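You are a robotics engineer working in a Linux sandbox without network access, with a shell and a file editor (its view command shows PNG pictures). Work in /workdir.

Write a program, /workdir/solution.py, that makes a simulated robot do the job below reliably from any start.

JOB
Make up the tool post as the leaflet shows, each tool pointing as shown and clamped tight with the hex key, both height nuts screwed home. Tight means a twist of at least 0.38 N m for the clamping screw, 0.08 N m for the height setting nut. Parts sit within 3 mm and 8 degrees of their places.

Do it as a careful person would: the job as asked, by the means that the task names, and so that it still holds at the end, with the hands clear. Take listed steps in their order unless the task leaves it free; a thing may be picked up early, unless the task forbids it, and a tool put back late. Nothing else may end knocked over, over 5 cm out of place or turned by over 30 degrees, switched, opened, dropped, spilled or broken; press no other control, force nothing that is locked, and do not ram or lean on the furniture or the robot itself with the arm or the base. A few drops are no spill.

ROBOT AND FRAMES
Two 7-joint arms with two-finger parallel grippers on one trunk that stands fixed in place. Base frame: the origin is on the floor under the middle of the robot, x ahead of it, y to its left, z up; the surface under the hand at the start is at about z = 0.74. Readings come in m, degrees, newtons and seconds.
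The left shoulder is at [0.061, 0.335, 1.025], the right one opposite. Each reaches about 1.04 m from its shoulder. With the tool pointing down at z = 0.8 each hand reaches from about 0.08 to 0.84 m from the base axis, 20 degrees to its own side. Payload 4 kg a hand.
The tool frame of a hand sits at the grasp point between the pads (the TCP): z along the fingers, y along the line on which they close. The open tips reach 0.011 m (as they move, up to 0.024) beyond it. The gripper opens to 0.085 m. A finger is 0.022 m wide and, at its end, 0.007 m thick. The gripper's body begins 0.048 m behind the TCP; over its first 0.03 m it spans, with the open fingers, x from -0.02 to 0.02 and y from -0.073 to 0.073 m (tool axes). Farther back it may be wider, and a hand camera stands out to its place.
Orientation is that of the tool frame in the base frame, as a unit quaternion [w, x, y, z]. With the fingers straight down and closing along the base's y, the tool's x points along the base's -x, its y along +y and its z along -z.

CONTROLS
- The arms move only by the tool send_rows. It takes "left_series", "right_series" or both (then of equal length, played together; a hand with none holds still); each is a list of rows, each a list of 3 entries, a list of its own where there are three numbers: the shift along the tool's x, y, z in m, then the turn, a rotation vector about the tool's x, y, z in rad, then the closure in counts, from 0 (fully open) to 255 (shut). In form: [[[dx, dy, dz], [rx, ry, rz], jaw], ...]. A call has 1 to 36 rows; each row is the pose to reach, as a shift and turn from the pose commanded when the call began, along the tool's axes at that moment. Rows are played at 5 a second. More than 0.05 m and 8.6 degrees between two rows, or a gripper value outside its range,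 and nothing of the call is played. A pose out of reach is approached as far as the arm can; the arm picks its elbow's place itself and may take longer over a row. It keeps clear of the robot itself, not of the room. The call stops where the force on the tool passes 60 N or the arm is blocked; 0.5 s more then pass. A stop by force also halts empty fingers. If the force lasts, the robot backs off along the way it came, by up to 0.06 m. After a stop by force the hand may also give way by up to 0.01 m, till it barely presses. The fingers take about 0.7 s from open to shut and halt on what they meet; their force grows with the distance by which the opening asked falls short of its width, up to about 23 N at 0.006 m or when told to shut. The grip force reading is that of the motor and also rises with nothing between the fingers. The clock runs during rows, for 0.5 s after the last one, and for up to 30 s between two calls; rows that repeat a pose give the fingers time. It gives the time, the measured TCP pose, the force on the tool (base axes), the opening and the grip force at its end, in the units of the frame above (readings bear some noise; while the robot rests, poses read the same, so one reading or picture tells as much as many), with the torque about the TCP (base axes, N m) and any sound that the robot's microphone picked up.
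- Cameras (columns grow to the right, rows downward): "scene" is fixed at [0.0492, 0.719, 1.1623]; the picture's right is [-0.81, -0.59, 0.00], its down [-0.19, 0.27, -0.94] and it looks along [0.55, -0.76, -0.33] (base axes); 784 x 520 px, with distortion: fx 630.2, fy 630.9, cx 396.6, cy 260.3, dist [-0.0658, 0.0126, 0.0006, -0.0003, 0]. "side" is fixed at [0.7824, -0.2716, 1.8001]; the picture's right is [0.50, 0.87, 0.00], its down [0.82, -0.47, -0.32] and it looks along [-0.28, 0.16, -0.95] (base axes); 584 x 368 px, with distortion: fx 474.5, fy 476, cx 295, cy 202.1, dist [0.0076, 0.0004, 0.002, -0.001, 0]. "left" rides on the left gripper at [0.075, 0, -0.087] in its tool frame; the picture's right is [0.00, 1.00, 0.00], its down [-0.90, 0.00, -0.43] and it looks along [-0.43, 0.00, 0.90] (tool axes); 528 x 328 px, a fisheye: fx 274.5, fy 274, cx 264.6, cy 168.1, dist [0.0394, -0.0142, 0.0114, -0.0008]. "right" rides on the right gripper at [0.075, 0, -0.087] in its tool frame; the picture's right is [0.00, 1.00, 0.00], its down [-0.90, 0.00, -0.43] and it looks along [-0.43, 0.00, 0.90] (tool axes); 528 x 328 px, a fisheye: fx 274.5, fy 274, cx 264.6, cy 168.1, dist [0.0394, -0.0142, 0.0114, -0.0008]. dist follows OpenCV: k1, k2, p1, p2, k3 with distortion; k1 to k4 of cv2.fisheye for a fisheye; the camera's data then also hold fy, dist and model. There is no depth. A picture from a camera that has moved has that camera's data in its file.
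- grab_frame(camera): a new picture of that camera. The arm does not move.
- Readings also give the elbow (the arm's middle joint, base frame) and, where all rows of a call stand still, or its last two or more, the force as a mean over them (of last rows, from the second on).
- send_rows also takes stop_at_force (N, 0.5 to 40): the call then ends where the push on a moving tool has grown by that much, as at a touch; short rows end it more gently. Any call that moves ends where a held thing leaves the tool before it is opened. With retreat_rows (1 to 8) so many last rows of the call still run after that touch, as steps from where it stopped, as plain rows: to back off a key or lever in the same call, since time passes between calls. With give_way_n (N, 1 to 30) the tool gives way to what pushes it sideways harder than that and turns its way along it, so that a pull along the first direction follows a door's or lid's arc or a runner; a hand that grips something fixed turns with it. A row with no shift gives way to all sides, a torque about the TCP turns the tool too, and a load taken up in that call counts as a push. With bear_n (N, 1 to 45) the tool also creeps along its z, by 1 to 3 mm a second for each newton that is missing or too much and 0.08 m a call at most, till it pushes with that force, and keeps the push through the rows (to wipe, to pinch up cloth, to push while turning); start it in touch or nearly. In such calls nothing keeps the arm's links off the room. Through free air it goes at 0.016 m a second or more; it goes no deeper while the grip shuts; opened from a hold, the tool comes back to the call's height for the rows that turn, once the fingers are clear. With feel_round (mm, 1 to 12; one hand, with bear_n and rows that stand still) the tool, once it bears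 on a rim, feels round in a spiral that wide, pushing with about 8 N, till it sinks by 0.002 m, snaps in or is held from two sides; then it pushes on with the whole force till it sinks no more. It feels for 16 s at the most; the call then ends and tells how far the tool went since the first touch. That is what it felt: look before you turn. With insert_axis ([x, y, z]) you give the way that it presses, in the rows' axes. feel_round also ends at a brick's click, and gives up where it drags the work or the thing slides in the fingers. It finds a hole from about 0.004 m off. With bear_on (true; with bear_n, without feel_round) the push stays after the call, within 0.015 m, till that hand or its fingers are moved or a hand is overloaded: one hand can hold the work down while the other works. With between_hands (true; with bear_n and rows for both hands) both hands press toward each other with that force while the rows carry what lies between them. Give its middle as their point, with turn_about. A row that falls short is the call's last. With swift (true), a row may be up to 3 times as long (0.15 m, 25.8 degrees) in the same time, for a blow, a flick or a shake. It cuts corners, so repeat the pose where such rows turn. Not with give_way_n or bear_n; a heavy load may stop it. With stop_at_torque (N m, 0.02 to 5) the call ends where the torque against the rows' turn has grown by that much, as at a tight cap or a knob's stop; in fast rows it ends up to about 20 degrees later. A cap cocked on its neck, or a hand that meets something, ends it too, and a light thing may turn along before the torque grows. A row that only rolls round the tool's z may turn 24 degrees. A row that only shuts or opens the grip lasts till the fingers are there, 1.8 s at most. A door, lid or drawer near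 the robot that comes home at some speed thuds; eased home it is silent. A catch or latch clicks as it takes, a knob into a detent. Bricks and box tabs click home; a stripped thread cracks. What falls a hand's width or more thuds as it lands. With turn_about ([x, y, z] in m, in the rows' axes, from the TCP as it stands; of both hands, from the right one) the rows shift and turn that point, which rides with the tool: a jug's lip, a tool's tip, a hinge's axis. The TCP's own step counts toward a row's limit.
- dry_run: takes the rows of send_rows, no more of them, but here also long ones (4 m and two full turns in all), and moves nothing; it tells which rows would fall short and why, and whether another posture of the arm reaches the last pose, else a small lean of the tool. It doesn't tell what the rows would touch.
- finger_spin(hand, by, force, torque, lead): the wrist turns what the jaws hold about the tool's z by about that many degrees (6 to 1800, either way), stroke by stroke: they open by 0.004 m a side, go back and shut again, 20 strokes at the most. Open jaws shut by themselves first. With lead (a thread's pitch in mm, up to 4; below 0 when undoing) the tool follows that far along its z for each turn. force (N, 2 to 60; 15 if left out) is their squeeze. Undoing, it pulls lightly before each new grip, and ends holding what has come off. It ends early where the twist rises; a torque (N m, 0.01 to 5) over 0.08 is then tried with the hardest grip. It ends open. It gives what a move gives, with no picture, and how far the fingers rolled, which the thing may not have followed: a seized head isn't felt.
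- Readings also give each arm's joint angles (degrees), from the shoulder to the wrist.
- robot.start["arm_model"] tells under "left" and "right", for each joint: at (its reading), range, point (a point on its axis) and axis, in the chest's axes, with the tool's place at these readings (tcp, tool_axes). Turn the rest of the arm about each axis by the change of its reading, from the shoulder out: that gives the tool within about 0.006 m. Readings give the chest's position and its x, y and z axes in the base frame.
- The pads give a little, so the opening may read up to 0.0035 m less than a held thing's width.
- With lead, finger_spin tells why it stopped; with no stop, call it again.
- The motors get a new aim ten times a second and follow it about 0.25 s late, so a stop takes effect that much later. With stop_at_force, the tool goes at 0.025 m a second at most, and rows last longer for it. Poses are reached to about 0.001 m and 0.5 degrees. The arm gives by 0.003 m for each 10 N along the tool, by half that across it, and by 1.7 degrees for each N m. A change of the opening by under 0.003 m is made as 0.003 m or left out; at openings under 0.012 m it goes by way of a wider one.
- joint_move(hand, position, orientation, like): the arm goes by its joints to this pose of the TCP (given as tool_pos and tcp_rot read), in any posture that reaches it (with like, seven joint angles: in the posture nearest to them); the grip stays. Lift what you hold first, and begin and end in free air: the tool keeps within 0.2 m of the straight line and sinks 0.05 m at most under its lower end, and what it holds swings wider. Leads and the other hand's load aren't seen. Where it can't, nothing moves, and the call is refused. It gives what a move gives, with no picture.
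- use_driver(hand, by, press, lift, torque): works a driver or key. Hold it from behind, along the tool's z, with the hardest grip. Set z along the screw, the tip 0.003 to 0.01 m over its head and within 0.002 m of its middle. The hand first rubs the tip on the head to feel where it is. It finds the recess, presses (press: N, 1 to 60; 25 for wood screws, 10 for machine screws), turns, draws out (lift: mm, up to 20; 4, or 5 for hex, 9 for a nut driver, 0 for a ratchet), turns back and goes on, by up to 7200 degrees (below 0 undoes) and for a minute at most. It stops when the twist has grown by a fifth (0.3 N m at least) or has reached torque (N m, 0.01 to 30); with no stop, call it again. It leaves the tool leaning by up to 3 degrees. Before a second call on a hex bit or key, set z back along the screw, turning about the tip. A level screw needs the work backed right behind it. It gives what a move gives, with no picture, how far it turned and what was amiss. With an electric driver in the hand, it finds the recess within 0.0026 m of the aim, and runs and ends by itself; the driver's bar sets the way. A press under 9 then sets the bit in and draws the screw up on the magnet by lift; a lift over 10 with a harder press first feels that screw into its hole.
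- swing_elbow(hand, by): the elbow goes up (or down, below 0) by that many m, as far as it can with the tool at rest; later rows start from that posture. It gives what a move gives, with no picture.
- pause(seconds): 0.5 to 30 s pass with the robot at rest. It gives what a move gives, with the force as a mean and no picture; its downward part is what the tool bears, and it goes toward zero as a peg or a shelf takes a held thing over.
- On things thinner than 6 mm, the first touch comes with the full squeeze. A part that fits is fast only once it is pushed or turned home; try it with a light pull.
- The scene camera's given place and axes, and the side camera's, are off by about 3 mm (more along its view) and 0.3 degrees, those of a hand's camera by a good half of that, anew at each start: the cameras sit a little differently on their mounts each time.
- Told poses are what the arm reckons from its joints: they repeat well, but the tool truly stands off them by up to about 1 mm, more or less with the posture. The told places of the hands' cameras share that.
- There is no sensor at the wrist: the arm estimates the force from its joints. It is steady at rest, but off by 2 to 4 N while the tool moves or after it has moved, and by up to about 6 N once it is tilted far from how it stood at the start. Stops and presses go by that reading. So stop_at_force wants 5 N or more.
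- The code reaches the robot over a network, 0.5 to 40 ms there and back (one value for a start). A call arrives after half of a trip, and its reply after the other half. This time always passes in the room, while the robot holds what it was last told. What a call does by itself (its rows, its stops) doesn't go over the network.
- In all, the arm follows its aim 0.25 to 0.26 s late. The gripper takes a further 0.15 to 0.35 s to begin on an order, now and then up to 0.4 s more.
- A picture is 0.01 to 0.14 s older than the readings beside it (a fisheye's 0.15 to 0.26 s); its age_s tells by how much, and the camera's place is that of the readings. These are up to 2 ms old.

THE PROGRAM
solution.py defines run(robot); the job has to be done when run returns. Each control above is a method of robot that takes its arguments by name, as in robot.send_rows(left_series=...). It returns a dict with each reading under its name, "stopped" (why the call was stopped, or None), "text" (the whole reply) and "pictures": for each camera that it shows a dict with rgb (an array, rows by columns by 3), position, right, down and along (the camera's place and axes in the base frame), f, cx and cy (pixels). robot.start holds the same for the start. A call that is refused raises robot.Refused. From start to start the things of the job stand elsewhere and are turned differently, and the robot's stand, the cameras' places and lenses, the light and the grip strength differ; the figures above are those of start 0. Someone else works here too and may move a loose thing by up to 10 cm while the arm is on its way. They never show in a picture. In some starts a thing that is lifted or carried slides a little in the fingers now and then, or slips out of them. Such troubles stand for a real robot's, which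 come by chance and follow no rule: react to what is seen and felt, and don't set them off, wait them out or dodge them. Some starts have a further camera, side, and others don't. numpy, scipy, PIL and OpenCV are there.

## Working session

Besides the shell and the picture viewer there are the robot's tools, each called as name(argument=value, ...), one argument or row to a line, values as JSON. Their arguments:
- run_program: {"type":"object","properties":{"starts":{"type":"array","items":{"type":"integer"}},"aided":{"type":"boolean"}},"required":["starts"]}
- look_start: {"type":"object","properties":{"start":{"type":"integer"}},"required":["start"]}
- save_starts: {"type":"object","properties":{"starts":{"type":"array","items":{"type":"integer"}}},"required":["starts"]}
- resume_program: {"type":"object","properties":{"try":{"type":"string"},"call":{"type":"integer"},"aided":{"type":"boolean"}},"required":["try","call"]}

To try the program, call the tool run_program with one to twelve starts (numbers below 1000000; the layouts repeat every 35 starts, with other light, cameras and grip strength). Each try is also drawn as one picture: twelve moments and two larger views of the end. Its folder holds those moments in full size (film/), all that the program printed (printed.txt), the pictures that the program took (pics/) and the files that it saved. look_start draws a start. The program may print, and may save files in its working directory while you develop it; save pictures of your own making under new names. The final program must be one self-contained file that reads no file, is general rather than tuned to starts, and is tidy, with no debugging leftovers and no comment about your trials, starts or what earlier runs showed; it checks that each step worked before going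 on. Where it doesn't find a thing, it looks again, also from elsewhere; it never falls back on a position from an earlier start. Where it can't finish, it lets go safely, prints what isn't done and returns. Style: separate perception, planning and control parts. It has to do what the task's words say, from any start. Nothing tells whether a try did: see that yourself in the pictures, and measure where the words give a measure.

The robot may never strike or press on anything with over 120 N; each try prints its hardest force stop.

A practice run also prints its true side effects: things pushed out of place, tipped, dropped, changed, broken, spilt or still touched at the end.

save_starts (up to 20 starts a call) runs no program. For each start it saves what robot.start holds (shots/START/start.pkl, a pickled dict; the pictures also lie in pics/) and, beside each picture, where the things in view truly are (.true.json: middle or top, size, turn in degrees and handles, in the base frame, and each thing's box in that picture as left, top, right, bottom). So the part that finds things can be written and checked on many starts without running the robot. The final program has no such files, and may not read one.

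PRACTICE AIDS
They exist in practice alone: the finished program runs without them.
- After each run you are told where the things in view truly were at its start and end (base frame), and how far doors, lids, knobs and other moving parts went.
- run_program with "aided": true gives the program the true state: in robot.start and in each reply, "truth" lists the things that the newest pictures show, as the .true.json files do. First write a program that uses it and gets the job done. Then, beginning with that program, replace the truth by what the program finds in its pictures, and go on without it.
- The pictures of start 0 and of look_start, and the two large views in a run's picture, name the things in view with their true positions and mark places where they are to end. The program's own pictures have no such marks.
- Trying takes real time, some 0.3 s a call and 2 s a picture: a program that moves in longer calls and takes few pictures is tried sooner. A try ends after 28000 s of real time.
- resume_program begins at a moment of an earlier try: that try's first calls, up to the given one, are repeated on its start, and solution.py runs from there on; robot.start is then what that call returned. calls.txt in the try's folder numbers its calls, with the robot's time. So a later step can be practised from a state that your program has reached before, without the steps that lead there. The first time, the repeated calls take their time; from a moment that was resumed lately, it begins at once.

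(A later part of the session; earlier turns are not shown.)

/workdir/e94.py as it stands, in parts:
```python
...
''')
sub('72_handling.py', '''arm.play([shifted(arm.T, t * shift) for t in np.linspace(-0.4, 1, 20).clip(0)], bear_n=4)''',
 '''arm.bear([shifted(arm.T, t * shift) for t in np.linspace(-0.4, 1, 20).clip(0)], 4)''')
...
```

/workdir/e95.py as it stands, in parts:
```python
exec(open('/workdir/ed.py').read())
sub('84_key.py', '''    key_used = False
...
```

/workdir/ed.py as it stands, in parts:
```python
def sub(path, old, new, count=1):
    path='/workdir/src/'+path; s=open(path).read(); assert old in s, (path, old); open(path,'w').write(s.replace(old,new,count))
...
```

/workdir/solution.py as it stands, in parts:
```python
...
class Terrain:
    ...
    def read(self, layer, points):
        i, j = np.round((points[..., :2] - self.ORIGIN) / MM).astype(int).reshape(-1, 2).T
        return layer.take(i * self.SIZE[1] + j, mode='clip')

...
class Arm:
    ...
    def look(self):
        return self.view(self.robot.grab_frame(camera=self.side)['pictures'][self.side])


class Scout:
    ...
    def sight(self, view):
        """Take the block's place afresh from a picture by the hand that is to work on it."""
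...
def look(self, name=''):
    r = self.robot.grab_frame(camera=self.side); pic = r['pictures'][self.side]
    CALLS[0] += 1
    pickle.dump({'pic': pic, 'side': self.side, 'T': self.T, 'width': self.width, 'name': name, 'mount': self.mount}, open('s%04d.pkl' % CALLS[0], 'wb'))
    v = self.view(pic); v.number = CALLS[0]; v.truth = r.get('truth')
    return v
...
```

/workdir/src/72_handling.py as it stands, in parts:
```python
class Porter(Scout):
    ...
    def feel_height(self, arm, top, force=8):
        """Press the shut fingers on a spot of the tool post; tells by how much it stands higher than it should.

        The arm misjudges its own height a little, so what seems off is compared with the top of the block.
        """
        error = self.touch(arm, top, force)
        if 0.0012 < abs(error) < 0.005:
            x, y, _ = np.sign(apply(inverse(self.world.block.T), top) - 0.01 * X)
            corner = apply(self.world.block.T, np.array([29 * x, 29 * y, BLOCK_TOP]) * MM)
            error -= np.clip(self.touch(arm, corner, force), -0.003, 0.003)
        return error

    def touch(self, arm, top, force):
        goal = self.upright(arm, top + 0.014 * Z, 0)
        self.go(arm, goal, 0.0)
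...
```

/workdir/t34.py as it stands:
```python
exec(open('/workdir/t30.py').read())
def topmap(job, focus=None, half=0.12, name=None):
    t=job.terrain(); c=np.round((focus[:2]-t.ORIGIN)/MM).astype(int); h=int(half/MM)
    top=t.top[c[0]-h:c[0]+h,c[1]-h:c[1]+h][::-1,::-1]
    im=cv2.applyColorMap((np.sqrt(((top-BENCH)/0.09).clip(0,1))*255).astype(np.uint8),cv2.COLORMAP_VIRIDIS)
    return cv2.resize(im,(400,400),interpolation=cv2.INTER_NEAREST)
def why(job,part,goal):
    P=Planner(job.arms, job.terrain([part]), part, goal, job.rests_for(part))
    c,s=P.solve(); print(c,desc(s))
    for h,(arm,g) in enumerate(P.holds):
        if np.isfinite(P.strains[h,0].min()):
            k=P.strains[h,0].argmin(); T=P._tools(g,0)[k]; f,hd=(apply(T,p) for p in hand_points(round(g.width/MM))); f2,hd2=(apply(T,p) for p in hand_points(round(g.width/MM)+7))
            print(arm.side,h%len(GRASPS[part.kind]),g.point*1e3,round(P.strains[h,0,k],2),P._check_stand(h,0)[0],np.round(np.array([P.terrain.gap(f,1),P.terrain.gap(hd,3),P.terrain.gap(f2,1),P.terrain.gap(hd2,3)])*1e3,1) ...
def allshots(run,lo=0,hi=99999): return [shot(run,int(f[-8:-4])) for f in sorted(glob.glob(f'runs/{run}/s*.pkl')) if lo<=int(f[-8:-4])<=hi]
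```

```bash
cd /workdir && cat > e96.py <<'E'
exec(open('/workdir/ed.py').read())
sub('72_handling.py', '''        The arm misjudges its own height a little, so what seems off is compared with the top of the block.
''', '''        The arm misjudges its own height a little, so what seems off is compared with the top of the block. Where the
        fingers meet nothing, the block may have moved.
''')
sub('72_handling.py', '''-0.003, 0.003)
        return error
''', '''-0.003, 0.003)
        if error < -0.003:
            self.sight(arm.look())
        return error
''')
E
python3 e96.py; ./build.sh; python3 lint.py; awk 'length>120' solution.py; diff v/final_053.py solution.py
```

```text
3339 solution.py
[]
1517c1517
<         """Distance from shoulder to wrist, bend of the wrist and roll of the last joint, for poses of the tool."""
---
>         """For poses of the tool: the distance from shoulder to wrist, the wrist's bend and roll, the forearm's turn."""
1529c1529,1530
<         return length[..., 0], bend, roll
---
>         turn = np.degrees(np.arccos((unit(hinge) * unit(np.cross(forearm, elbow))).sum(-1).clip(-1, 1)))
>         return length[..., 0], bend, roll, turn
1535c1536
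<     def strain(self, poses, roll=None):
---
>     def strain(self, poses):
1537,1538c1538
<         length, bend, own_roll = self.posture(poses)
<         roll = own_roll if roll is None else roll
---
>         length, bend, roll, turn = self.posture(poses)
1541c1541
<                              (abs(roll) - 110) / 58]).clip(0)
---
>                              (abs(roll) - 110) / 58, (turn - 110) / 16]).clip(0)
2080a2081
>         self.idle = self.force    # the force that the arm seemed to feel at its last halt in free air
2155a2157,2160
>     def bear(self, poses, force, way=-Z, **options):
>         """Run through the poses while pressing that way, and the harder if the arm overrates its own push."""
>         self.play(poses, bear_n=force + float(np.clip(-self.idle @ way - 1, 0, 5)), **options)
> 
2172a2178
>         self.idle = self.force
2605c2611
<                 arm.play([shifted(arm.T, t * shift) for t in np.linspace(-0.4, 1, 20).clip(0)], bear_n=4)
---
>                 arm.bear([shifted(arm.T, t * shift) for t in np.linspace(-0.4, 1, 20).clip(0)], 4)
2626c2632,2633
<         The arm misjudges its own height a little, so what seems off is compared with the top of the block.
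---
>         The arm misjudges its own height a little, so what seems off is compared with the top of the block. Where the
>         fingers meet nothing, the block may have moved.
2632a2640,2641
>         if error < -0.003:
>             self.sight(arm.look())
2709c2718
<                 arm.play([arm.T] * 10, bear_n=8, feel_round=spiral, insert_axis=(-out @ arm.T[:3, :3]).tolist())
---
>                 arm.bear([arm.T] * 10, 8, -out, feel_round=spiral, insert_axis=(-out @ arm.T[:3, :3]).tolist())
2929,2930c2938,2939
<             arm.play([shifted(turned(start, rot(Z, -8 * k), place[:3, 3]),
<                               1.3 * MM * max(0.0, 1 - k / 18) * level(50 * k)) for k in range(1, 37)], bear_n=5)
---
>             arm.bear([shifted(turned(start, rot(Z, -8 * k), place[:3, 3]),
>                               1.3 * MM * max(0.0, 1 - k / 18) * level(50 * k)) for k in range(1, 37)], 5)
2949c2958
<         `height` is how far it has to go, if that is known.
---
>         `height` is how far it has to go, if that is known. A screw also bears if it is down and the fingers slip on it.
2970a2980
>             slipping = 'shut on nothing' in (stopped or '') or not stopped and height is not None and height < 0.0015
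2974,2975c2984,2985
<             slipped_off = part.kind is SCREWS and 'shut on nothing' in (stopped or '') and height < 0.0008
<             if slipped_off or stopped and 'nothing' not in stopped and height < 0.0015:
---
>             if (stopped and 'nothing' not in stopped and height < 0.0015
>                     or part.kind is SCREWS and slipping and height < 0.0008):
2989c2999,3002
<     key_used = False
---
>     def __init__(self, robot):
>         super().__init__(robot)
>         self.key_used = False
>         self.misses = collections.Counter()    # for each arm, how often it did not get the key into a screw
3024c3037,3040
<         """A screw falls to the arm nearer to the block if that one reaches it, so the key seldom changes hands."""
---
>         """A screw falls to the arm nearer to the block if that one reaches it, so the key seldom changes hands.
> 
>         Where an arm keeps missing the socket, the other one takes over.
>         """
3031a3048,3049
>         if self.misses[arm] > self.misses[self.other(arm)] + 2 and self.can_drive(self.other(arm), seat):
>             arm = self.other(arm)
3089,3091c3107,3109
<             radius = (0.6 + 0.4 * (lap // 8)) * MM
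<             arm.play([shifted(turned(aim, rot(Z, -8 * lap - turn), head), radius * level(60 * k + 25 * lap) * (k < 12))
<                       for k, turn in enumerate([*range(1, 13), 10, 8])], bear_n=5)
---
>             radius, press = (0.6 + 0.4 * (lap // 8)) * MM, 5 + lap // 8
>             arm.bear([shifted(turned(aim, rot(Z, -8 * lap - turn), head), radius * level(60 * k + 25 * lap) * (k < 12))
>                       for k, turn in enumerate([*range(1, 13), 10, 8])], press)
3097a3116
>         self.misses[arm] += 1
```

```bash
cd /workdir && rm -rf v/src_056 && cp -r src v/src_056 && cp solution.py v/final_056.py && free -g | head -2 && df -h /workdir | tail -1
```

```text
               total        used        free      shared  buff/cache   available
Mem:               3           0           3           0           0           3
/dev/vda        252G   15G   67G  18% /
```

run_program(
  starts=[105,106,112,114,118,121,126,130,132,133],
)

```text
start 105: the program ran to its end; ended at 1064 s after 719 calls; force stops 0; side effects: none; picture: runs/056_start105/film.png
truly, at the start (base frame, m): locking plunger middle [0.632, -0.467, 0.748], turned -72.0 degrees; cam spindle middle [0.452, -0.312, 0.762], turned 132.0 degrees; spare tool holder middle [0.464, -0.202, 0.773], turned 150.0 degrees; spare turning tool middle [0.689, -0.305, 0.755], turned 101.0 degrees; locking plunger middle [0.728, 0.095, 0.748], turned -130.0 degrees; cam spindle middle [0.58, 0.175, 0.773], turned -90.0 degrees; spare tool holder middle [0.521, 0.354, 0.768], turned 85.0 degrees; spare turning tool middle [0.676, 0.309, 0.755], turned 155.0 degrees; clamping screw middle [0.582, -0.258, 0.765], turned -89.0 degrees; clamping screw middle [0.595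, -0.309, 0.754], turned 133.0 degrees; height setting nut middle [0.485, -0.386, 0.755], turned 1.0 degrees; clamping screw middle [0.58, 0.23, 0.765], turned -90.0 degrees; clamping screw middle [0.612, 0.281, 0.754], turned -158.0 degrees; height setting nut middle [0.645, 0.1, 0.755], turned 53.0 degrees; second holder board middle [0.605, 0.225, 0.759], turned -90.0 degrees; first holder board middle [0.607, -0.253, 0.759], turned -89.0 degrees
truly, at the end (base frame, m): locking plunger middle [0.655, -0.061, 0.793], turned 90.0 degrees; cam spindle middle [0.655, -0.041, 0.81], turned 30.0 degrees; spare tool holder middle [0.655, -0.08, 0.798], turned -90.0 degrees; spare turning tool middle [0.689, -0.305, 0.755], turned 101.0 degrees; locking plunger middle [0.655, 0.021, 0.793], turned 90.0 degrees; cam spindle middle [0.655, 0.001, 0.81], turned 150.0 degrees; spare tool holder middle [0.65, 0.107, 0.761], turned 84.0 degrees; spare turning tool middle [0.652, 0.389, 0.746], turned -179.0 degrees; clamping screw middle [0.582, -0.258, 0.765], turned -89.0 degrees; clamping screw middle [0.595, -0.309, 0.754], turned 133.0 degrees; height setting nut middle [0.485, -0.386, 0.755], turned 1.0 degrees; clamping screw middle [0.58, 0.234, 0.765], turned -90.0 degrees; clamping screw middle [0.611, 0.284, 0.754], turned -157.0 degrees; height setting nut middle [0.638, 0.13, 0.756], turned 45.0 degrees; yellow duster middle [0.568, -0.745, 0.759], its own corners [[0.672, -0.824, 0.756], [0.605, -0.727, 0.743], [0.565, -0.588, 0.741], [0.485, -0.833, 0.741]], 35% lying open; first holder board middle [0.607, -0.253, 0.759], turned -89.0 degrees
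fit the left holder: the holder did not go in
fit the left tool: the tool did not go into its slot
fit the left tool: the tool did not go into its slot
fit the left tool: the tool has slid in the fingers
fit the left tool: the tool has slid in the fingers
fit the left tool: the tool has slid in the fingers
fit the left tool: the tool has slid in the fingers
fit the left tool: the tool has slid in the fingers
fit the left tool: the tool has slid in the fingers
fit the left tool: the tool has slid in the fingers
fit the left tool: the tool has slid in the fingers
Not done: fit the left tool, fit the right tool, fit the near left screw, fit the far left screw, fit the far right screw, fit the near right screw, tighten the near left screw, tighten the far left screw, tighten the far right screw, tighten the near right screw, put the key back, fit the left nut, fit the right nut, check the left spindle, check the right spindle, put the block back

start 106: the program ran to its end; ended at 3338 s after 1209 calls; force stops 0; side effects: none; picture: runs/056_start106/film.png
truly, at the start (base frame, m): locking plunger middle [0.533, 0.098, 0.748], turned -109.0 degrees; cam spindle middle [0.704, -0.15, 0.762], turned 166.0 degrees; spare tool holder middle [0.649, -0.421, 0.768], turned 157.0 degrees; spare turning tool middle [0.749, -0.303, 0.746], turned -23.0 degrees; locking plunger middle [0.708, 0.161, 0.757], turned -17.0 degrees; cam spindle middle [0.635, 0.177, 0.771], turned 159.0 degrees; spare tool holder middle [0.438, 0.135, 0.768], turned -16.0 degrees; spare turning tool middle [0.491, 0.28, 0.755], turned -91.0 degrees; clamping screw middle [0.626, -0.216, 0.754], turned 159.0 degrees; clamping screw middle [0.612, -0.287, 0.754], turned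 -121.0 degrees; height setting nut middle [0.449, -0.239, 0.755], turned 147.0 degrees; clamping screw middle [0.599, 0.203, 0.754], turned -29.0 degrees; clamping screw middle [0.615, 0.277, 0.754], turned -40.0 degrees; height setting nut middle [0.691, 0.344, 0.752], turned -170.0 degrees; first holder board middle [0.605, -0.265, 0.759], turned -90.0 degrees; second holder board middle [0.608, 0.224, 0.759], turned -92.0 degrees
truly, at the end (base frame, m): locking plunger middle [0.654, -0.061, 0.793], turned -91.0 degrees; cam spindle middle [0.654, -0.041, 0.81], turned 150.0 degrees; spare tool holder middle [0.653, -0.081, 0.798], turned -92.0 degrees; spare turning tool middle [0.644, -0.088, 0.786], turned -91.0 degrees; locking plunger middle [0.654, 0.021, 0.793], turned -91.0 degrees; cam spindle middle [0.655, 0.001, 0.81], turned -31.0 degrees; spare tool holder middle [0.655, 0.04, 0.798], turned 88.0 degrees; spare turning tool middle [0.664, 0.047, 0.786], turned 89.0 degrees; clamping screw middle [0.627, -0.088, 0.806], turned -77.0 degrees; clamping screw middle [0.679, -0.09, 0.806], turned -106.0 degrees; height setting nut middle [0.653, -0.077, 0.832], turned -119.0 degrees; clamping screw middle [0.681, 0.048, 0.806], turned 107.0 degrees; clamping screw middle [0.629, 0.049, 0.806], turned 102.0 degrees; height setting nut middle [0.655, 0.036, 0.832], turned 78.0 degrees; yellow duster middle [0.568, -0.745, 0.759], its own corners [[0.672, -0.824, 0.756], [0.605, -0.727, 0.743], [0.565, -0.588, 0.741], [0.485, -0.833, 0.741]], 35% lying open; first holder board middle [0.605, -0.265, 0.759], turned -90.0 degrees
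tighten the far right screw: the key did not get into the screw
The tool post is made up.

start 112: the program ran to its end; ended at 2729 s after 1066 calls; force stops 0; side effects: none; picture: runs/056_start112/film.png
truly, at the start (base frame, m): locking plunger middle [0.487, -0.261, 0.748], turned 160.0 degrees; cam spindle middle [0.468, -0.485, 0.762], turned 122.0 degrees; spare tool holder middle [0.602, -0.251, 0.768], turned 83.0 degrees; spare turning tool middle [0.673, -0.466, 0.753], turned 21.0 degrees; locking plunger middle [0.711, 0.255, 0.748], turned 38.0 degrees; cam spindle middle [0.564, 0.13, 0.771], turned -159.0 degrees; spare tool holder middle [0.69, 0.081, 0.772], turned -177.0 degrees; spare turning tool middle [0.444, 0.237, 0.746], turned 124.0 degrees; clamping screw middle [0.53, -0.37, 0.765], turned -90.0 degrees; clamping screw middle [0.562, -0.396, 0.754], turned 41.0 degrees; height setting nut middle [0.401, -0.411, 0.755], turned 162.0 degrees; clamping screw middle [0.586, 0.088, 0.754], turned 25.0 degrees; clamping screw middle [0.57, 0.182, 0.754], turned 30.0 degrees; height setting nut middle [0.538, 0.006, 0.755], turned 94.0 degrees; large hex key middle [0.452, -0.13, 0.759], turned -99.0 degrees; first holder board middle [0.555, -0.365, 0.759], turned -90.0 degrees
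truly, at the end (base frame, m): locking plunger middle [0.602, -0.162, 0.793], turned 88.0 degrees; cam spindle middle [0.602, -0.142, 0.81], turned 88.0 degrees; spare tool holder middle [0.601, -0.181, 0.798], turned -91.0 degrees; spare turning tool middle [0.595, -0.188, 0.786], turned -90.0 degrees; locking plunger middle [0.604, -0.08, 0.793], turned -92.0 degrees; cam spindle middle [0.604, -0.1, 0.81], turned -32.0 degrees; spare tool holder middle [0.605, -0.061, 0.798], turned 88.0 degrees; spare turning tool middle [0.613, -0.054, 0.786], turned 88.0 degrees; clamping screw middle [0.575, -0.189, 0.806], turned -31.0 degrees; clamping screw middle [0.627, -0.19, 0.806], turned -108.0 degrees; height setting nut middle [0.601, -0.177, 0.832], turned 51.0 degrees; clamping screw middle [0.631, -0.054, 0.806], turned 136.0 degrees; clamping screw middle [0.579, -0.052, 0.806], turned 166.0 degrees; height setting nut middle [0.605, -0.065, 0.832], turned -157.0 degrees; first holder board middle [0.555, -0.365, 0.759], turned -90.0 degrees; yellow duster middle [0.518, -0.845, 0.759], its own corners [[0.622, -0.924, 0.756], [0.555, -0.827, 0.743], [0.515, -0.689, 0.741], [0.435, -0.933, 0.741]], 35% lying open
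fit the right holder: a holder is not where it should be
fit the near right screw: a screw is not where it should be
fit the left nut: a nut is not where it should be
The tool post is made up.

start 114: the program ran to its end; ended at 3112 s after 1192 calls; force stops 0; side effects: none; picture: runs/056_start114/film.png
truly, at the start (base frame, m): locking plunger middle [0.677, -0.306, 0.757], turned 55.0 degrees; cam spindle middle [0.479, -0.262, 0.762], turned -8.0 degrees; spare tool holder middle [0.787, -0.492, 0.768], turned 52.0 degrees; spare turning tool middle [0.615, -0.25, 0.752], turned -167.0 degrees; locking plunger middle [0.574, 0.011, 0.75], turned -60.0 degrees; cam spindle middle [0.645, 0.109, 0.771], turned 15.0 degrees; spare tool holder middle [0.6, 0.273, 0.768], turned 26.0 degrees; spare turning tool middle [0.77, 0.222, 0.754], turned -33.0 degrees; clamping screw middle [0.683, -0.41, 0.754], turned -11.0 degrees; clamping screw middle [0.63, -0.42, 0.765], turned -90.0 degrees; height setting nut middle [0.75, -0.257, 0.755], turned -41.0 degrees; clamping screw middle [0.671, 0.071, 0.754], turned -120.0 degrees; clamping screw middle [0.612, 0.18, 0.754], turned -65.0 degrees; height setting nut middle [0.739, 0.106, 0.764], turned 135.0 degrees; large hex key middle [0.513, -0.16, 0.759], turned -110.0 degrees; hex key rest middle [0.513, -0.16, 0.748], turned -110.0 degrees
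truly, at the end (base frame, m): locking plunger middle [0.699, -0.165, 0.793], turned -90.0 degrees; cam spindle middle [0.698, -0.145, 0.81], turned -90.0 degrees; spare tool holder middle [0.698, -0.184, 0.798], turned -90.0 degrees; spare turning tool middle [0.69, -0.191, 0.786], turned -89.0 degrees; locking plunger middle [0.698, -0.083, 0.793], turned 90.0 degrees; cam spindle middle [0.698, -0.103, 0.81], turned 30.0 degrees; spare tool holder middle [0.698, -0.063, 0.798], turned 90.0 degrees; spare turning tool middle [0.707, -0.055, 0.786], turned 92.0 degrees; clamping screw middle [0.724, -0.192, 0.806], turned -103.0 degrees; clamping screw middle [0.672, -0.192, 0.806], turned -19.0 degrees; height setting nut middle [0.698, -0.18, 0.832], turned -160.0 degrees; clamping screw middle [0.724, -0.055, 0.806], turned 74.0 degrees; clamping screw middle [0.672, -0.055, 0.806], turned 104.0 degrees; height setting nut middle [0.698, -0.067, 0.832], turned 127.0 degrees; first holder board middle [0.655, -0.365, 0.759], turned -90.0 degrees
fit the right holder: the holder did not go in
fit the right holder: the holder did not go in
tighten the far right screw: the key did not get into the screw
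put the key back: the key could not be handed over
The tool post is made up.

start 118: the program ran to its end; ended at 2912 s after 1161 calls; force stops 0; side effects: none; picture: runs/056_start118/film.png
truly, at the start (base frame, m): locking plunger middle [0.56, 0.12, 0.748], turned 106.0 degrees; cam spindle middle [0.471, -0.207, 0.762], turned 35.0 degrees; spare tool holder middle [0.508, -0.347, 0.757], turned -86.0 degrees; spare turning tool middle [0.659, -0.276, 0.755], turned 87.0 degrees; locking plunger middle [0.652, 0.3, 0.757], turned 82.0 degrees; cam spindle middle [0.628, 0.226, 0.771], turned 81.0 degrees; spare tool holder middle [0.444, 0.254, 0.768], turned 85.0 degrees; spare turning tool middle [0.567, 0.42, 0.746], turned -1.0 degrees; clamping screw middle [0.598, -0.163, 0.754], turned 42.0 degrees; clamping screw middle [0.61, -0.228, 0.754], turned -170.0 degrees; height setting nut middle [0.426, -0.2, 0.755], turned -164.0 degrees; clamping screw middle [0.58, 0.28, 0.765], turned -90.0 degrees; clamping screw middle [0.609, 0.338, 0.754], turned -98.0 degrees; height setting nut middle [0.455, 0.176, 0.752], turned 109.0 degrees; second holder board middle [0.605, 0.275, 0.759], turned -90.0 degrees; large hex key middle [0.486, 0.015, 0.759], turned -79.0 degrees
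truly, at the end (base frame, m): locking plunger middle [0.655, -0.01, 0.793], turned -90.0 degrees; cam spindle middle [0.655, 0.009, 0.81], turned -90.0 degrees; spare tool holder middle [0.655, -0.03, 0.798], turned -89.0 degrees; spare turning tool middle [0.649, -0.037, 0.786], turned -88.0 degrees; locking plunger middle [0.655, 0.071, 0.793], turned 90.0 degrees; cam spindle middle [0.655, 0.051, 0.81], turned 89.0 degrees; spare tool holder middle [0.655, 0.091, 0.798], turned 91.0 degrees; spare turning tool middle [0.663, 0.099, 0.786], turned 92.0 degrees; clamping screw middle [0.629, -0.039, 0.806], turned -101.0 degrees; clamping screw middle [0.681, -0.038, 0.806], turned -71.0 degrees; height setting nut middle [0.655, -0.026, 0.832], turned -49.0 degrees; clamping screw middle [0.681, 0.1, 0.806], turned -144.0 degrees; clamping screw middle [0.629, 0.099, 0.806], turned 74.0 degrees; height setting nut middle [0.655, 0.087, 0.832], turned 35.0 degrees; yellow duster middle [0.568, -0.695, 0.759], its own corners [[0.672, -0.774, 0.756], [0.605, -0.677, 0.743], [0.565, -0.538, 0.741], [0.485, -0.783, 0.741]], 35% lying open; second holder board middle [0.604, 0.275, 0.759], turned -90.0 degrees
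fit the right holder: a holder is not where it should be
fit the far right screw: the fingers did not get hold of the screw
The tool post is made up.

start 121: the program ran to its end; ended at 3391 s after 1168 calls; force stops 0; side effects: none; picture: runs/056_start121/film.png
truly, at the start (base frame, m): locking plunger middle [0.59, -0.275, 0.757], turned -49.0 degrees; cam spindle middle [0.487, -0.171, 0.762], turned 36.0 degrees; spare tool holder middle [0.853, -0.382, 0.768], turned 176.0 degrees; spare turning tool middle [0.495, -0.061, 0.746], turned 13.0 degrees; locking plunger middle [0.61, 0.056, 0.748], turned 19.0 degrees; cam spindle middle [0.624, 0.225, 0.773], turned -87.0 degrees; spare tool holder middle [0.637, 0.393, 0.772], turned 73.0 degrees; spare turning tool middle [0.556, 0.132, 0.746], turned 109.0 degrees; clamping screw middle [0.673, -0.25, 0.754], turned -97.0 degrees; clamping screw middle [0.625, -0.233, 0.754], turned -77.0 degrees; height setting nut middle [0.758, -0.202, 0.764], turned -115.0 degrees; clamping screw middle [0.621, 0.28, 0.765], turned -87.0 degrees; clamping screw middle [0.619, 0.33, 0.765], turned -87.0 degrees; height setting nut middle [0.821, 0.114, 0.755], turned -64.0 degrees; large hex key middle [0.539, -0.007, 0.759], turned -84.0 degrees; hex key rest middle [0.539, -0.007, 0.748], turned -84.0 degrees
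truly, at the end (base frame, m): locking plunger middle [0.704, -0.008, 0.793], turned 90.0 degrees; cam spindle middle [0.704, 0.011, 0.81], turned -151.0 degrees; spare tool holder middle [0.704, -0.028, 0.798], turned -91.0 degrees; spare turning tool middle [0.696, -0.034, 0.786], turned -90.0 degrees; locking plunger middle [0.703, 0.073, 0.793], turned -90.0 degrees; cam spindle middle [0.703, 0.053, 0.81], turned -89.0 degrees; spare tool holder middle [0.704, 0.093, 0.798], turned 89.0 degrees; spare turning tool middle [0.713, 0.1, 0.786], turned 90.0 degrees; clamping screw middle [0.73, -0.037, 0.806], turned -107.0 degrees; clamping screw middle [0.678, -0.036, 0.806], turned -107.0 degrees; height setting nut middle [0.704, -0.024, 0.832], turned 67.0 degrees; clamping screw middle [0.678, 0.101, 0.806], turned 60.0 degrees; clamping screw middle [0.73, 0.101, 0.806], turned -109.0 degrees; height setting nut middle [0.704, 0.089, 0.832], turned 41.0 degrees; yellow duster middle [0.618, -0.695, 0.759], its own corners [[0.722, -0.774, 0.756], [0.655, -0.677, 0.743], [0.615, -0.538, 0.741], [0.535, -0.783, 0.741]], 35% lying open
fit the left holder: a holder is not where it should be
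The tool post is made up.

start 126: the program ran to its end; ended at 3134 s after 1288 calls; force stops 0; side effects: none; picture: runs/056_start126/film.png
truly, at the start (base frame, m): locking plunger middle [0.579, -0.176, 0.752], turned 153.0 degrees; cam spindle middle [0.581, -0.23, 0.762], turned -17.0 degrees; spare tool holder middle [0.701, -0.054, 0.768], turned 95.0 degrees; spare turning tool middle [0.727, -0.26, 0.754], turned -178.0 degrees; locking plunger middle [0.517, 0.293, 0.748], turned 167.0 degrees; cam spindle middle [0.68, 0.275, 0.773], turned -90.0 degrees; spare tool holder middle [0.619, 0.333, 0.777], turned -170.0 degrees; spare turning tool middle [0.78, 0.23, 0.754], turned 140.0 degrees; clamping screw middle [0.68, -0.17, 0.765], turned -90.0 degrees; clamping screw middle [0.652, -0.274, 0.745], turned -161.0 degrees; height setting nut middle [0.773, -0.145, 0.764], turned 170.0 degrees; clamping screw middle [0.68, 0.33, 0.765], turned -90.0 degrees; clamping screw middle [0.666, 0.43, 0.745], turned 101.0 degrees; height setting nut middle [0.696, 0.489, 0.755], turned 180.0 degrees; large hex key middle [0.585, 0.124, 0.759], turned -79.0 degrees; hex key rest middle [0.585, 0.124, 0.748], turned -79.0 degrees
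truly, at the end (base frame, m): locking plunger middle [0.755, 0.042, 0.793], turned -89.0 degrees; cam spindle middle [0.755, 0.061, 0.81], turned -150.0 degrees; spare tool holder middle [0.755, 0.022, 0.798], turned -89.0 degrees; spare turning tool middle [0.75, 0.013, 0.786], turned -86.0 degrees; locking plunger middle [0.754, 0.123, 0.793], turned -90.0 degrees; cam spindle middle [0.755, 0.103, 0.81], turned -29.0 degrees; spare tool holder middle [0.754, 0.142, 0.798], turned 90.0 degrees; spare turning tool middle [0.764, 0.151, 0.786], turned 92.0 degrees; clamping screw middle [0.782, 0.014, 0.806], turned -60.0 degrees; clamping screw middle [0.73, 0.013, 0.806], turned -105.0 degrees; height setting nut middle [0.755, 0.026, 0.832], turned -55.0 degrees; clamping screw middle [0.728, 0.151, 0.806], turned -172.0 degrees; clamping screw middle [0.78, 0.151, 0.806], turned -149.0 degrees; height setting nut middle [0.754, 0.138, 0.832], turned -98.0 degrees; yellow duster middle [0.668, -0.645, 0.759], its own corners [[0.771, -0.725, 0.756], [0.704, -0.627, 0.743], [0.665, -0.489, 0.741], [0.585, -0.734, 0.741]], 35% lying open
fit the near right screw: a screw is not where it should be
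tighten the near right screw: a key is not where it should be
tighten the near right screw: a key is not where it should be
The tool post is made up.

start 130: the program ran to its end; ended at 3108 s after 1294 calls; force stops 0; side effects: none; picture: runs/056_start130/film.png
truly, at the start (base frame, m): locking plunger middle [0.576, -0.261, 0.75], turned -84.0 degrees; cam spindle middle [0.509, -0.244, 0.762], turned -112.0 degrees; spare tool holder middle [0.556, -0.075, 0.768], turned 5.0 degrees; spare turning tool middle [0.441, -0.372, 0.746], turned -15.0 degrees; locking plunger middle [0.722, 0.001, 0.748], turned 149.0 degrees; cam spindle middle [0.58, 0.075, 0.773], turned -90.0 degrees; spare tool holder middle [0.453, 0.105, 0.773], turned -138.0 degrees; spare turning tool middle [0.694, 0.103, 0.755], turned 77.0 degrees; clamping screw middle [0.622, -0.34, 0.754], turned 4.0 degrees; clamping screw middle [0.58, -0.42, 0.765], turned -90.0 degrees; height setting nut middle [0.482, -0.483, 0.755], turned 141.0 degrees; clamping screw middle [0.58, 0.13, 0.765], turned -90.0 degrees; clamping screw middle [0.606, 0.238, 0.745], turned 156.0 degrees; height setting nut middle [0.844, 0.268, 0.755], turned -87.0 degrees; first holder board middle [0.605, -0.365, 0.759], turned -90.0 degrees; second holder board middle [0.605, 0.125, 0.759], turned -90.0 degrees
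truly, at the end (base frame, m): locking plunger middle [0.654, -0.161, 0.793], turned 89.0 degrees; cam spindle middle [0.654, -0.141, 0.81], turned -149.0 degrees; spare tool holder middle [0.653, -0.18, 0.798], turned -90.0 degrees; spare turning tool middle [0.644, -0.186, 0.786], turned -90.0 degrees; locking plunger middle [0.654, -0.079, 0.793], turned -90.0 degrees; cam spindle middle [0.654, -0.099, 0.81], turned -151.0 degrees; spare tool holder middle [0.654, -0.06, 0.798], turned 89.0 degrees; spare turning tool middle [0.662, -0.052, 0.786], turned 90.0 degrees; clamping screw middle [0.679, -0.189, 0.806], turned -106.0 degrees; clamping screw middle [0.627, -0.188, 0.806], turned 2.0 degrees; height setting nut middle [0.653, -0.176, 0.832], turned -36.0 degrees; clamping screw middle [0.629, -0.051, 0.806], turned -152.0 degrees; clamping screw middle [0.681, -0.052, 0.806], turned 91.0 degrees; height setting nut middle [0.654, -0.064, 0.832], turned -172.0 degrees; first holder board middle [0.605, -0.365, 0.759], turned -90.0 degrees
fit the right plunger: a plunger is not where it should be
fit the right plunger: a plunger is not where it should be
fit the left holder: a holder is not where it should be
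fit the right tool: a tool is not where it should be
fit the right tool: a tool is not where it should be
tighten the near left screw: a key is not where it should be
The tool post is made up.

start 132: the program ran to its end; ended at 3335 s after 1189 calls; force stops 0; side effects: none; picture: runs/056_start132/film.png
truly, at the start (base frame, m): locking plunger middle [0.61, 0.099, 0.748], turned 27.0 degrees; cam spindle middle [0.792, -0.07, 0.762], turned -175.0 degrees; spare tool holder middle [0.713, -0.084, 0.777], turned -82.0 degrees; spare turning tool middle [0.779, -0.237, 0.753], turned -180.0 degrees; locking plunger middle [0.498, 0.329, 0.748], turned -5.0 degrees; cam spindle middle [0.643, 0.291, 0.772], turned -143.0 degrees; spare tool holder middle [0.784, 0.503, 0.768], turned 115.0 degrees; spare turning tool middle [0.533, 0.182, 0.746], turned 118.0 degrees; clamping screw middle [0.684, -0.134, 0.754], turned -18.0 degrees; clamping screw middle [0.607, -0.268, 0.745], turned 173.0 degrees; height setting nut middle [0.667, -0.318, 0.755], turned -127.0 degrees; clamping screw middle [0.682, 0.298, 0.754], turned 126.0 degrees; clamping screw middle [0.619, 0.398, 0.754], turned 63.0 degrees; height setting nut middle [0.629, 0.509, 0.755], turned -50.0 degrees; large hex key middle [0.53, 0.08, 0.759], turned -90.0 degrees; hex key rest middle [0.53, 0.08, 0.748], turned -90.0 degrees
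truly, at the end (base frame, m): locking plunger middle [0.704, 0.124, 0.793], turned -89.0 degrees; cam spindle middle [0.704, 0.105, 0.81], turned -90.0 degrees; spare tool holder middle [0.705, 0.023, 0.798], turned -90.0 degrees; spare turning tool middle [0.698, 0.016, 0.786], turned -90.0 degrees; locking plunger middle [0.705, 0.043, 0.793], turned -89.0 degrees; cam spindle middle [0.705, 0.063, 0.81], turned -152.0 degrees; spare tool holder middle [0.704, 0.144, 0.798], turned 90.0 degrees; spare turning tool middle [0.713, 0.15, 0.786], turned 90.0 degrees; clamping screw middle [0.731, 0.015, 0.806], turned -75.0 degrees; clamping screw middle [0.679, 0.015, 0.806], turned -104.0 degrees; height setting nut middle [0.705, 0.027, 0.832], turned 55.0 degrees; clamping screw middle [0.73, 0.152, 0.806], turned 76.0 degrees; clamping screw middle [0.678, 0.152, 0.806], turned 107.0 degrees; height setting nut middle [0.704, 0.14, 0.832], turned 51.0 degrees; yellow duster middle [0.618, -0.645, 0.759], its own corners [[0.722, -0.724, 0.756], [0.655, -0.627, 0.743], [0.615, -0.488, 0.741], [0.535, -0.733, 0.741]], 35% lying open; second holder board middle [0.655, 0.325, 0.759], turned -90.0 degrees
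fit the left spindle: a spindle is not where it should be
fit the right tool: a tool is not where it should be
tighten the far right screw: the key did not get into the screw
The tool post is made up.

start 133: the program ran to its end; ended at 2948 s after 1087 calls; force stops 0; side effects: none; picture: runs/056_start133/film.png
truly, at the start (base frame, m): locking plunger middle [0.699, -0.52, 0.748], turned 77.0 degrees; cam spindle middle [0.685, 0.0, 0.762], turned 23.0 degrees; spare tool holder middle [0.812, -0.319, 0.777], turned -49.0 degrees; spare turning tool middle [0.793, -0.405, 0.755], turned 106.0 degrees; locking plunger middle [0.636, 0.165, 0.757], turned 6.0 degrees; cam spindle middle [0.723, 0.098, 0.771], turned 162.0 degrees; spare tool holder middle [0.59, -0.238, 0.768], turned -86.0 degrees; spare turning tool middle [0.751, 0.188, 0.755], turned -4.0 degrees; clamping screw middle [0.68, -0.37, 0.765], turned -90.0 degrees; clamping screw middle [0.742, -0.504, 0.745], turned 108.0 degrees; height setting nut middle [0.605, -0.417, 0.764], turned 7.0 degrees; clamping screw middle [0.68, 0.13, 0.765], turned -90.0 degrees; clamping screw middle [0.698, 0.215, 0.75], turned 136.0 degrees; height setting nut middle [0.553, 0.048, 0.755], turned -124.0 degrees; large hex key middle [0.587, -0.095, 0.759], turned -73.0 degrees; hex key rest middle [0.587, -0.095, 0.748], turned -73.0 degrees
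truly, at the end (base frame, m): locking plunger middle [0.751, -0.164, 0.793], turned 90.0 degrees; cam spindle middle [0.752, -0.144, 0.81], turned 149.0 degrees; spare tool holder middle [0.751, -0.183, 0.798], turned -91.0 degrees; spare turning tool middle [0.743, -0.19, 0.786], turned -91.0 degrees; cam spindle middle [0.752, -0.102, 0.81], turned -150.0 degrees; spare tool holder middle [0.752, -0.063, 0.798], turned 90.0 degrees; spare turning tool middle [0.759, -0.055, 0.786], turned 91.0 degrees; clamping screw middle [0.777, -0.192, 0.806], turned -84.0 degrees; clamping screw middle [0.725, -0.191, 0.806], turned -76.0 degrees; height setting nut middle [0.751, -0.179, 0.832], turned 147.0 degrees; clamping screw middle [0.727, -0.054, 0.806], turned 19.0 degrees; clamping screw middle [0.779, -0.055, 0.806], turned 106.0 degrees; height setting nut middle [0.752, -0.067, 0.832], turned -48.0 degrees; first holder board middle [0.705, -0.365, 0.759], turned -90.0 degrees
fit the far left screw: a screw is not where it should be
The tool post is made up.
```

```bash
cd /workdir; cmp solution.py v/final_056.py && echo same; grep -c . runs/056_start105/calls.txt; grep -n "grab_frame" runs/056_start105/calls.txt | awk -F: '{print $2}' | awk '$1>200 && $1<420{printf "%s(%d) ", $1,$2}'
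```

```text
same
719
205(342) 208(345) 211(349) 215(355) 219(362) 232(398) 253(437) 256(441) 260(447) 264(453) 268(461) 286(495) 290(500) 294(505) 298(511) 302(516) 329(548) 357(583) 365(593) 369(598) 373(604) 377(610) 381(616) 388(627) 396(637) 400(642) 404(647) 408(653) 412(659) 419(670) 
```

View /workdir/runs/056_start105/film.png

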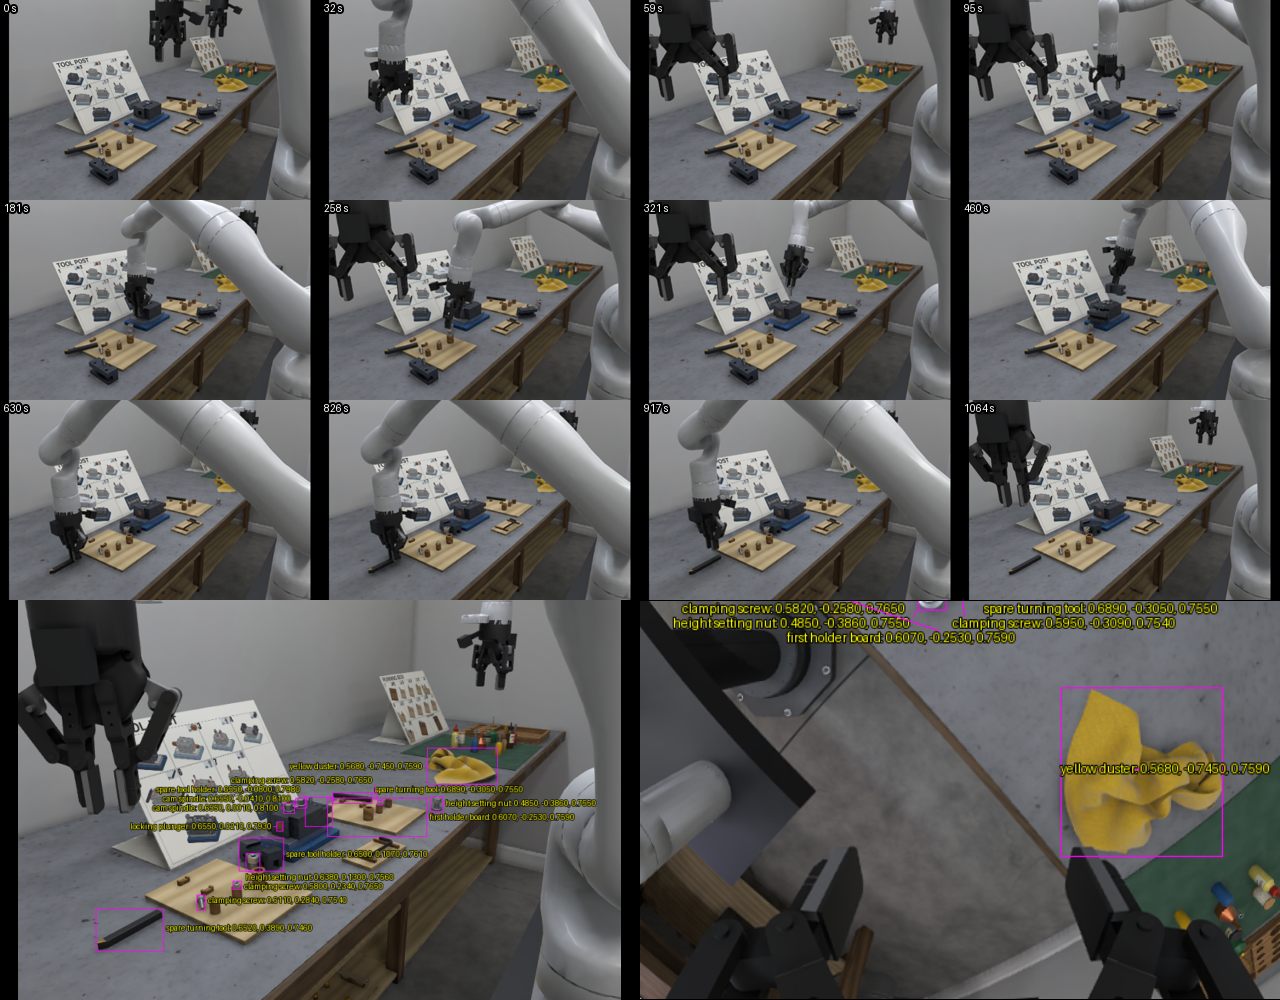

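```bash
cd /workdir && python3 t88.py 056_start105 215 219 232 253 264 268 302 329 357; sed -n '219,360p' runs/056_start105/calls.txt | awk '{printf "%s:%s%s ", $1,$2,($4=="send_rows"?"":"*")}'
```

```text
150 146 ['runs/056_start105/pics/000_left.json', 'runs/056_start105/pics/000_scene.json', 'runs/056_start105/pics/000_side.json', 'runs/056_start105/pics/000_right.json', 'runs/056_start105/pics/009_left.json', 'runs/056_start105/pics/013_left.json']
215 runs/056_start105/pics/248_left.json [0.52 0.35 0.86]
219 runs/056_start105/pics/253_left.json [0.65 0.04 0.89]
232 runs/056_start105/pics/267_left.json [0.65 0.04 0.89]
253 runs/056_start105/pics/290_left.json [ 0.47 -0.2   0.84]
264 runs/056_start105/pics/301_left.json [ 0.46 -0.2   0.86]
268 runs/056_start105/pics/306_left.json [ 0.65 -0.08  0.89]
302 runs/056_start105/pics/342_left.json [0.62 0.05 0.87]
329 runs/056_start105/pics/370_left.json [0.63 0.05 0.87]
357 runs/056_start105/pics/399_left.json [0.65 0.35 0.79]
219:362.1* 220:364.4 221:365.8 222:372.1 223:373.3 224:374.6 225:391.7 226:392.9 227:394.1 228:395.3 229:396.5 230:397.4 231:398.5 232:398.5* 233:400.7 234:401.9 235:412.5 236:415.0 237:416.2 238:419.5 239:420.4 240:421.4 241:422.1 242:423.6 243:424.9 244:425.9 245:427.1 246:428.4 247:430.3 248:431.2 249:432.2 250:434.0 251:435.9 252:437.1 253:437.1* 254:440.1 255:441.3 256:441.3* 257:443.2 258:446.3 259:447.4 260:447.4* 261:449.5 262:450.6 263:453.4 264:453.4* 265:455.4 266:460.0 267:461.1 268:461.1* 269:462.5 270:466.0 271:467.0 272:468.2 273:469.2 274:473.4 275:475.3 276:478.4 277:479.5 278:481.4 279:482.5 280:483.4 281:485.1 282:488.8 283:490.6 284:493.7 285:495.6 286:495.6* 287:496.5 288:499.2 289:500.4 290:500.4* 291:502.1 292:504.4 293:505.5 294:505.5* 295:507.6 296:509.0 297:511.7 298:511.7* 299:513.0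 300:515.4 301:516.5 302:516.5* 303:517.7 304:519.4 305:520.3 306:521.5 307:523.0 308:524.7 309:525.8 310:527.3 311:528.2 312:529.1 313:530.5 314:531.8 315:532.9 316:534.4 317:535.3 318:536.0 319:537.4 320:538.7 321:539.8 322:541.6 323:542.8 324:543.9 325:545.5 326:546.6 327:547.7 328:548.8 329:548.8* 330:550.0 331:551.7 332:552.9 333:554.0 334:555.5 335:557.4 336:558.5 337:560.1 338:561.0 339:561.7 340:563.0 341:564.3 342:565.4 343:567.0 344:567.9 345:568.6 346:569.9 347:571.2 348:572.4 349:573.1 350:574.6 351:575.5 352:576.6 353:578.1 354:579.9 355:582.6 356:583.9 357:583.9* 358:585.1 359:586.4 360:587.3 
```

View /workdir/v/a.png

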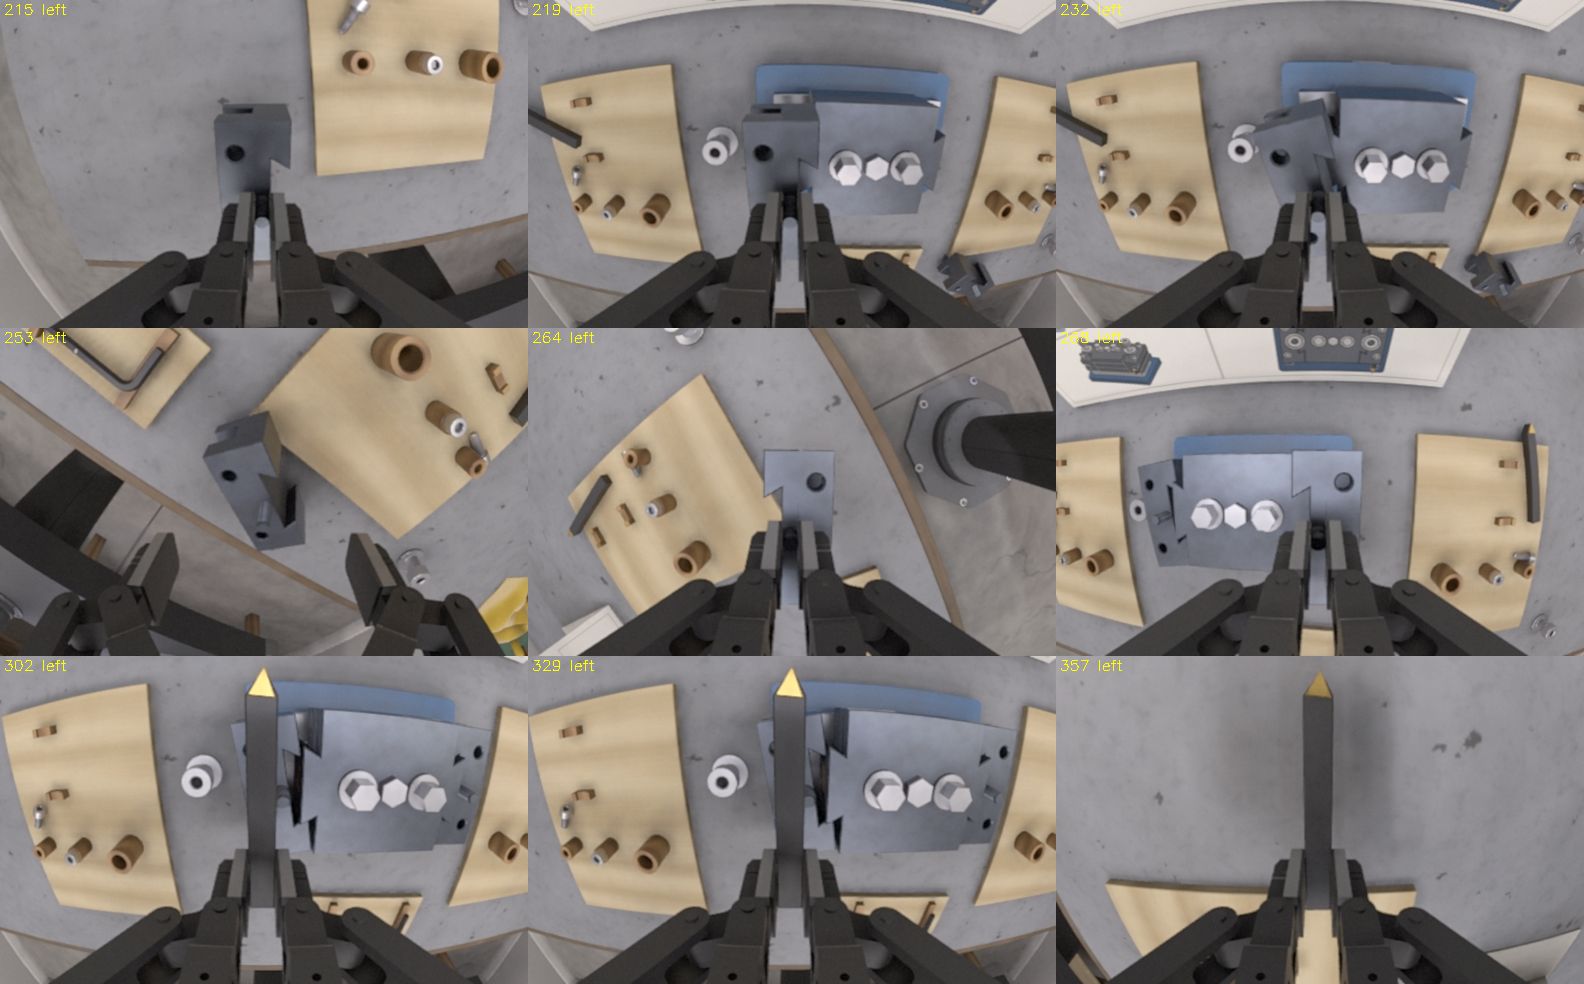

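```bash
cd /workdir && grep -n "def gauge_grip" -B2 -A48 src/30_parts.py; grep -n "^HOLDER\|^STUD\|holder" src/12_shapes.py; sed -n '/^HOLDER_HEIGHT/,/^TOOL/p' src/12_shapes.py; grep -n "def refit" -A45 src/20_view.py
```

```text
144-
145-
146:def gauge_grip(part, tool, grasp, grip, views, others, shift_mm=(0.4, 0.7, 0.25), swing_degrees=0.5):
147-    """Fit a held part to pictures, from a guess of its pose in the tool frame.
148-
149-    The shifts are level between the pads, across them, and down. The part's size in a picture may not set its distance.
150-    """
151-    fit = Part(part.kind, tool @ grip)
152-    pinch = pose(apply(fit.T, grasp.point), frame(downhill(tool), tool[:3, 1]))
153-    moves = Freedom(pinch, shift_mm, (0.5, swing_degrees, 0.7))
154-    zooms = [Freedom(pose(view.eye, frame(fit.middle - view.eye, tool[:3, 1])), (0, 0, 3), 0) for view in views]
155-    links = [Link(fit, view, [moves], [zoom], others) for view, zoom in zip(views, zooms)]
156-    adjust(links, (5, 3, 2, 1.5))
157-    fit.match = agreement(fit, views, others)[0]
158-    for link in links:
159-        link.view.T = link.view_start
160-    return fit
161-
162-
163-def downhill(tool):
164-    """The steepest way down in the plane of the pads."""
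165-    return unit(tool[2, 1] * tool[:3, 1] - Z)
166-
167-
168-def gauge_slide(part, tool, grasp, grip, views, others):
169-    """The likeliest fit of a held part that has slid down between the pads, or swung about them."""
170-    fits = []
171-    for drop, turn in itertools.product((0, 3, 6, 9), (0, -6, 6, -13, 13, -22, 22)):
172-        slid = shifted(turned(grip, rot(Y, turn), apply(grip, grasp.point)), drop * MM * downhill(tool) @ tool[:3, :3])
173-        fits.append(gauge_grip(part, tool, grasp, slid, views, others, (0.5, 0.7, 1.2), 2))
174-        fits[-1].match -= 0.004 * abs(turn)
175-    return max(fits, key=lambda fit: fit.match)
176-
177-
178-def find_head(view, T):
179-    """The middle of the top of a screw that stands about at the pose T; None if the view does not show it."""
180-    top = Body(SCREW_TOP, T)
181-    refit(top, [view], (1.5, 1.5, 0.01), 0.01, (), (5, 3, 2, 1.5), slack=0.01)
182-    return apply(top.T, 0.028 * Z) if top.match > 0.5 else None
183-
184-
185-def find_turn(view, T):
186-    """By how much a spindle's head is turned from the pose T; 30 degrees, the most, if the view does not show it."""
187-    tops = [Body(SPINDLE_TOP, T @ pose(rotation=rot(Z, yaw))) for yaw in (-20, 0, 20)]
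188-    for top in tops:
189-        refit(top, [view], (1.5, 1.5, 0.01), (0.01, 0.01, 12), (), (5, 3, 2, 1.5))
190-    best = max(tops, key=lambda top: top.match)
191-    note('turn', wrap(6 * heading((inverse(T) @ best.T)[:3, 0])) / 6, best.match)
192-    return wrap(6 * heading((inverse(T) @ best.T)[:3, 0])) / 6 if best.match > 0.45 else 30
193-
194-
17:# The holder: the groove is at -x, the slot for the tool at +x.
18:STUD_X, HOLE_X, HOLE_Y, SLOT_FLOOR = -4, 8.5, 26, 8.7
19:HOLDER = Shape('holder', [
25:# The tool: its point is at +x, with the gold insert on top. Its ends are what stands out of its holder.
```

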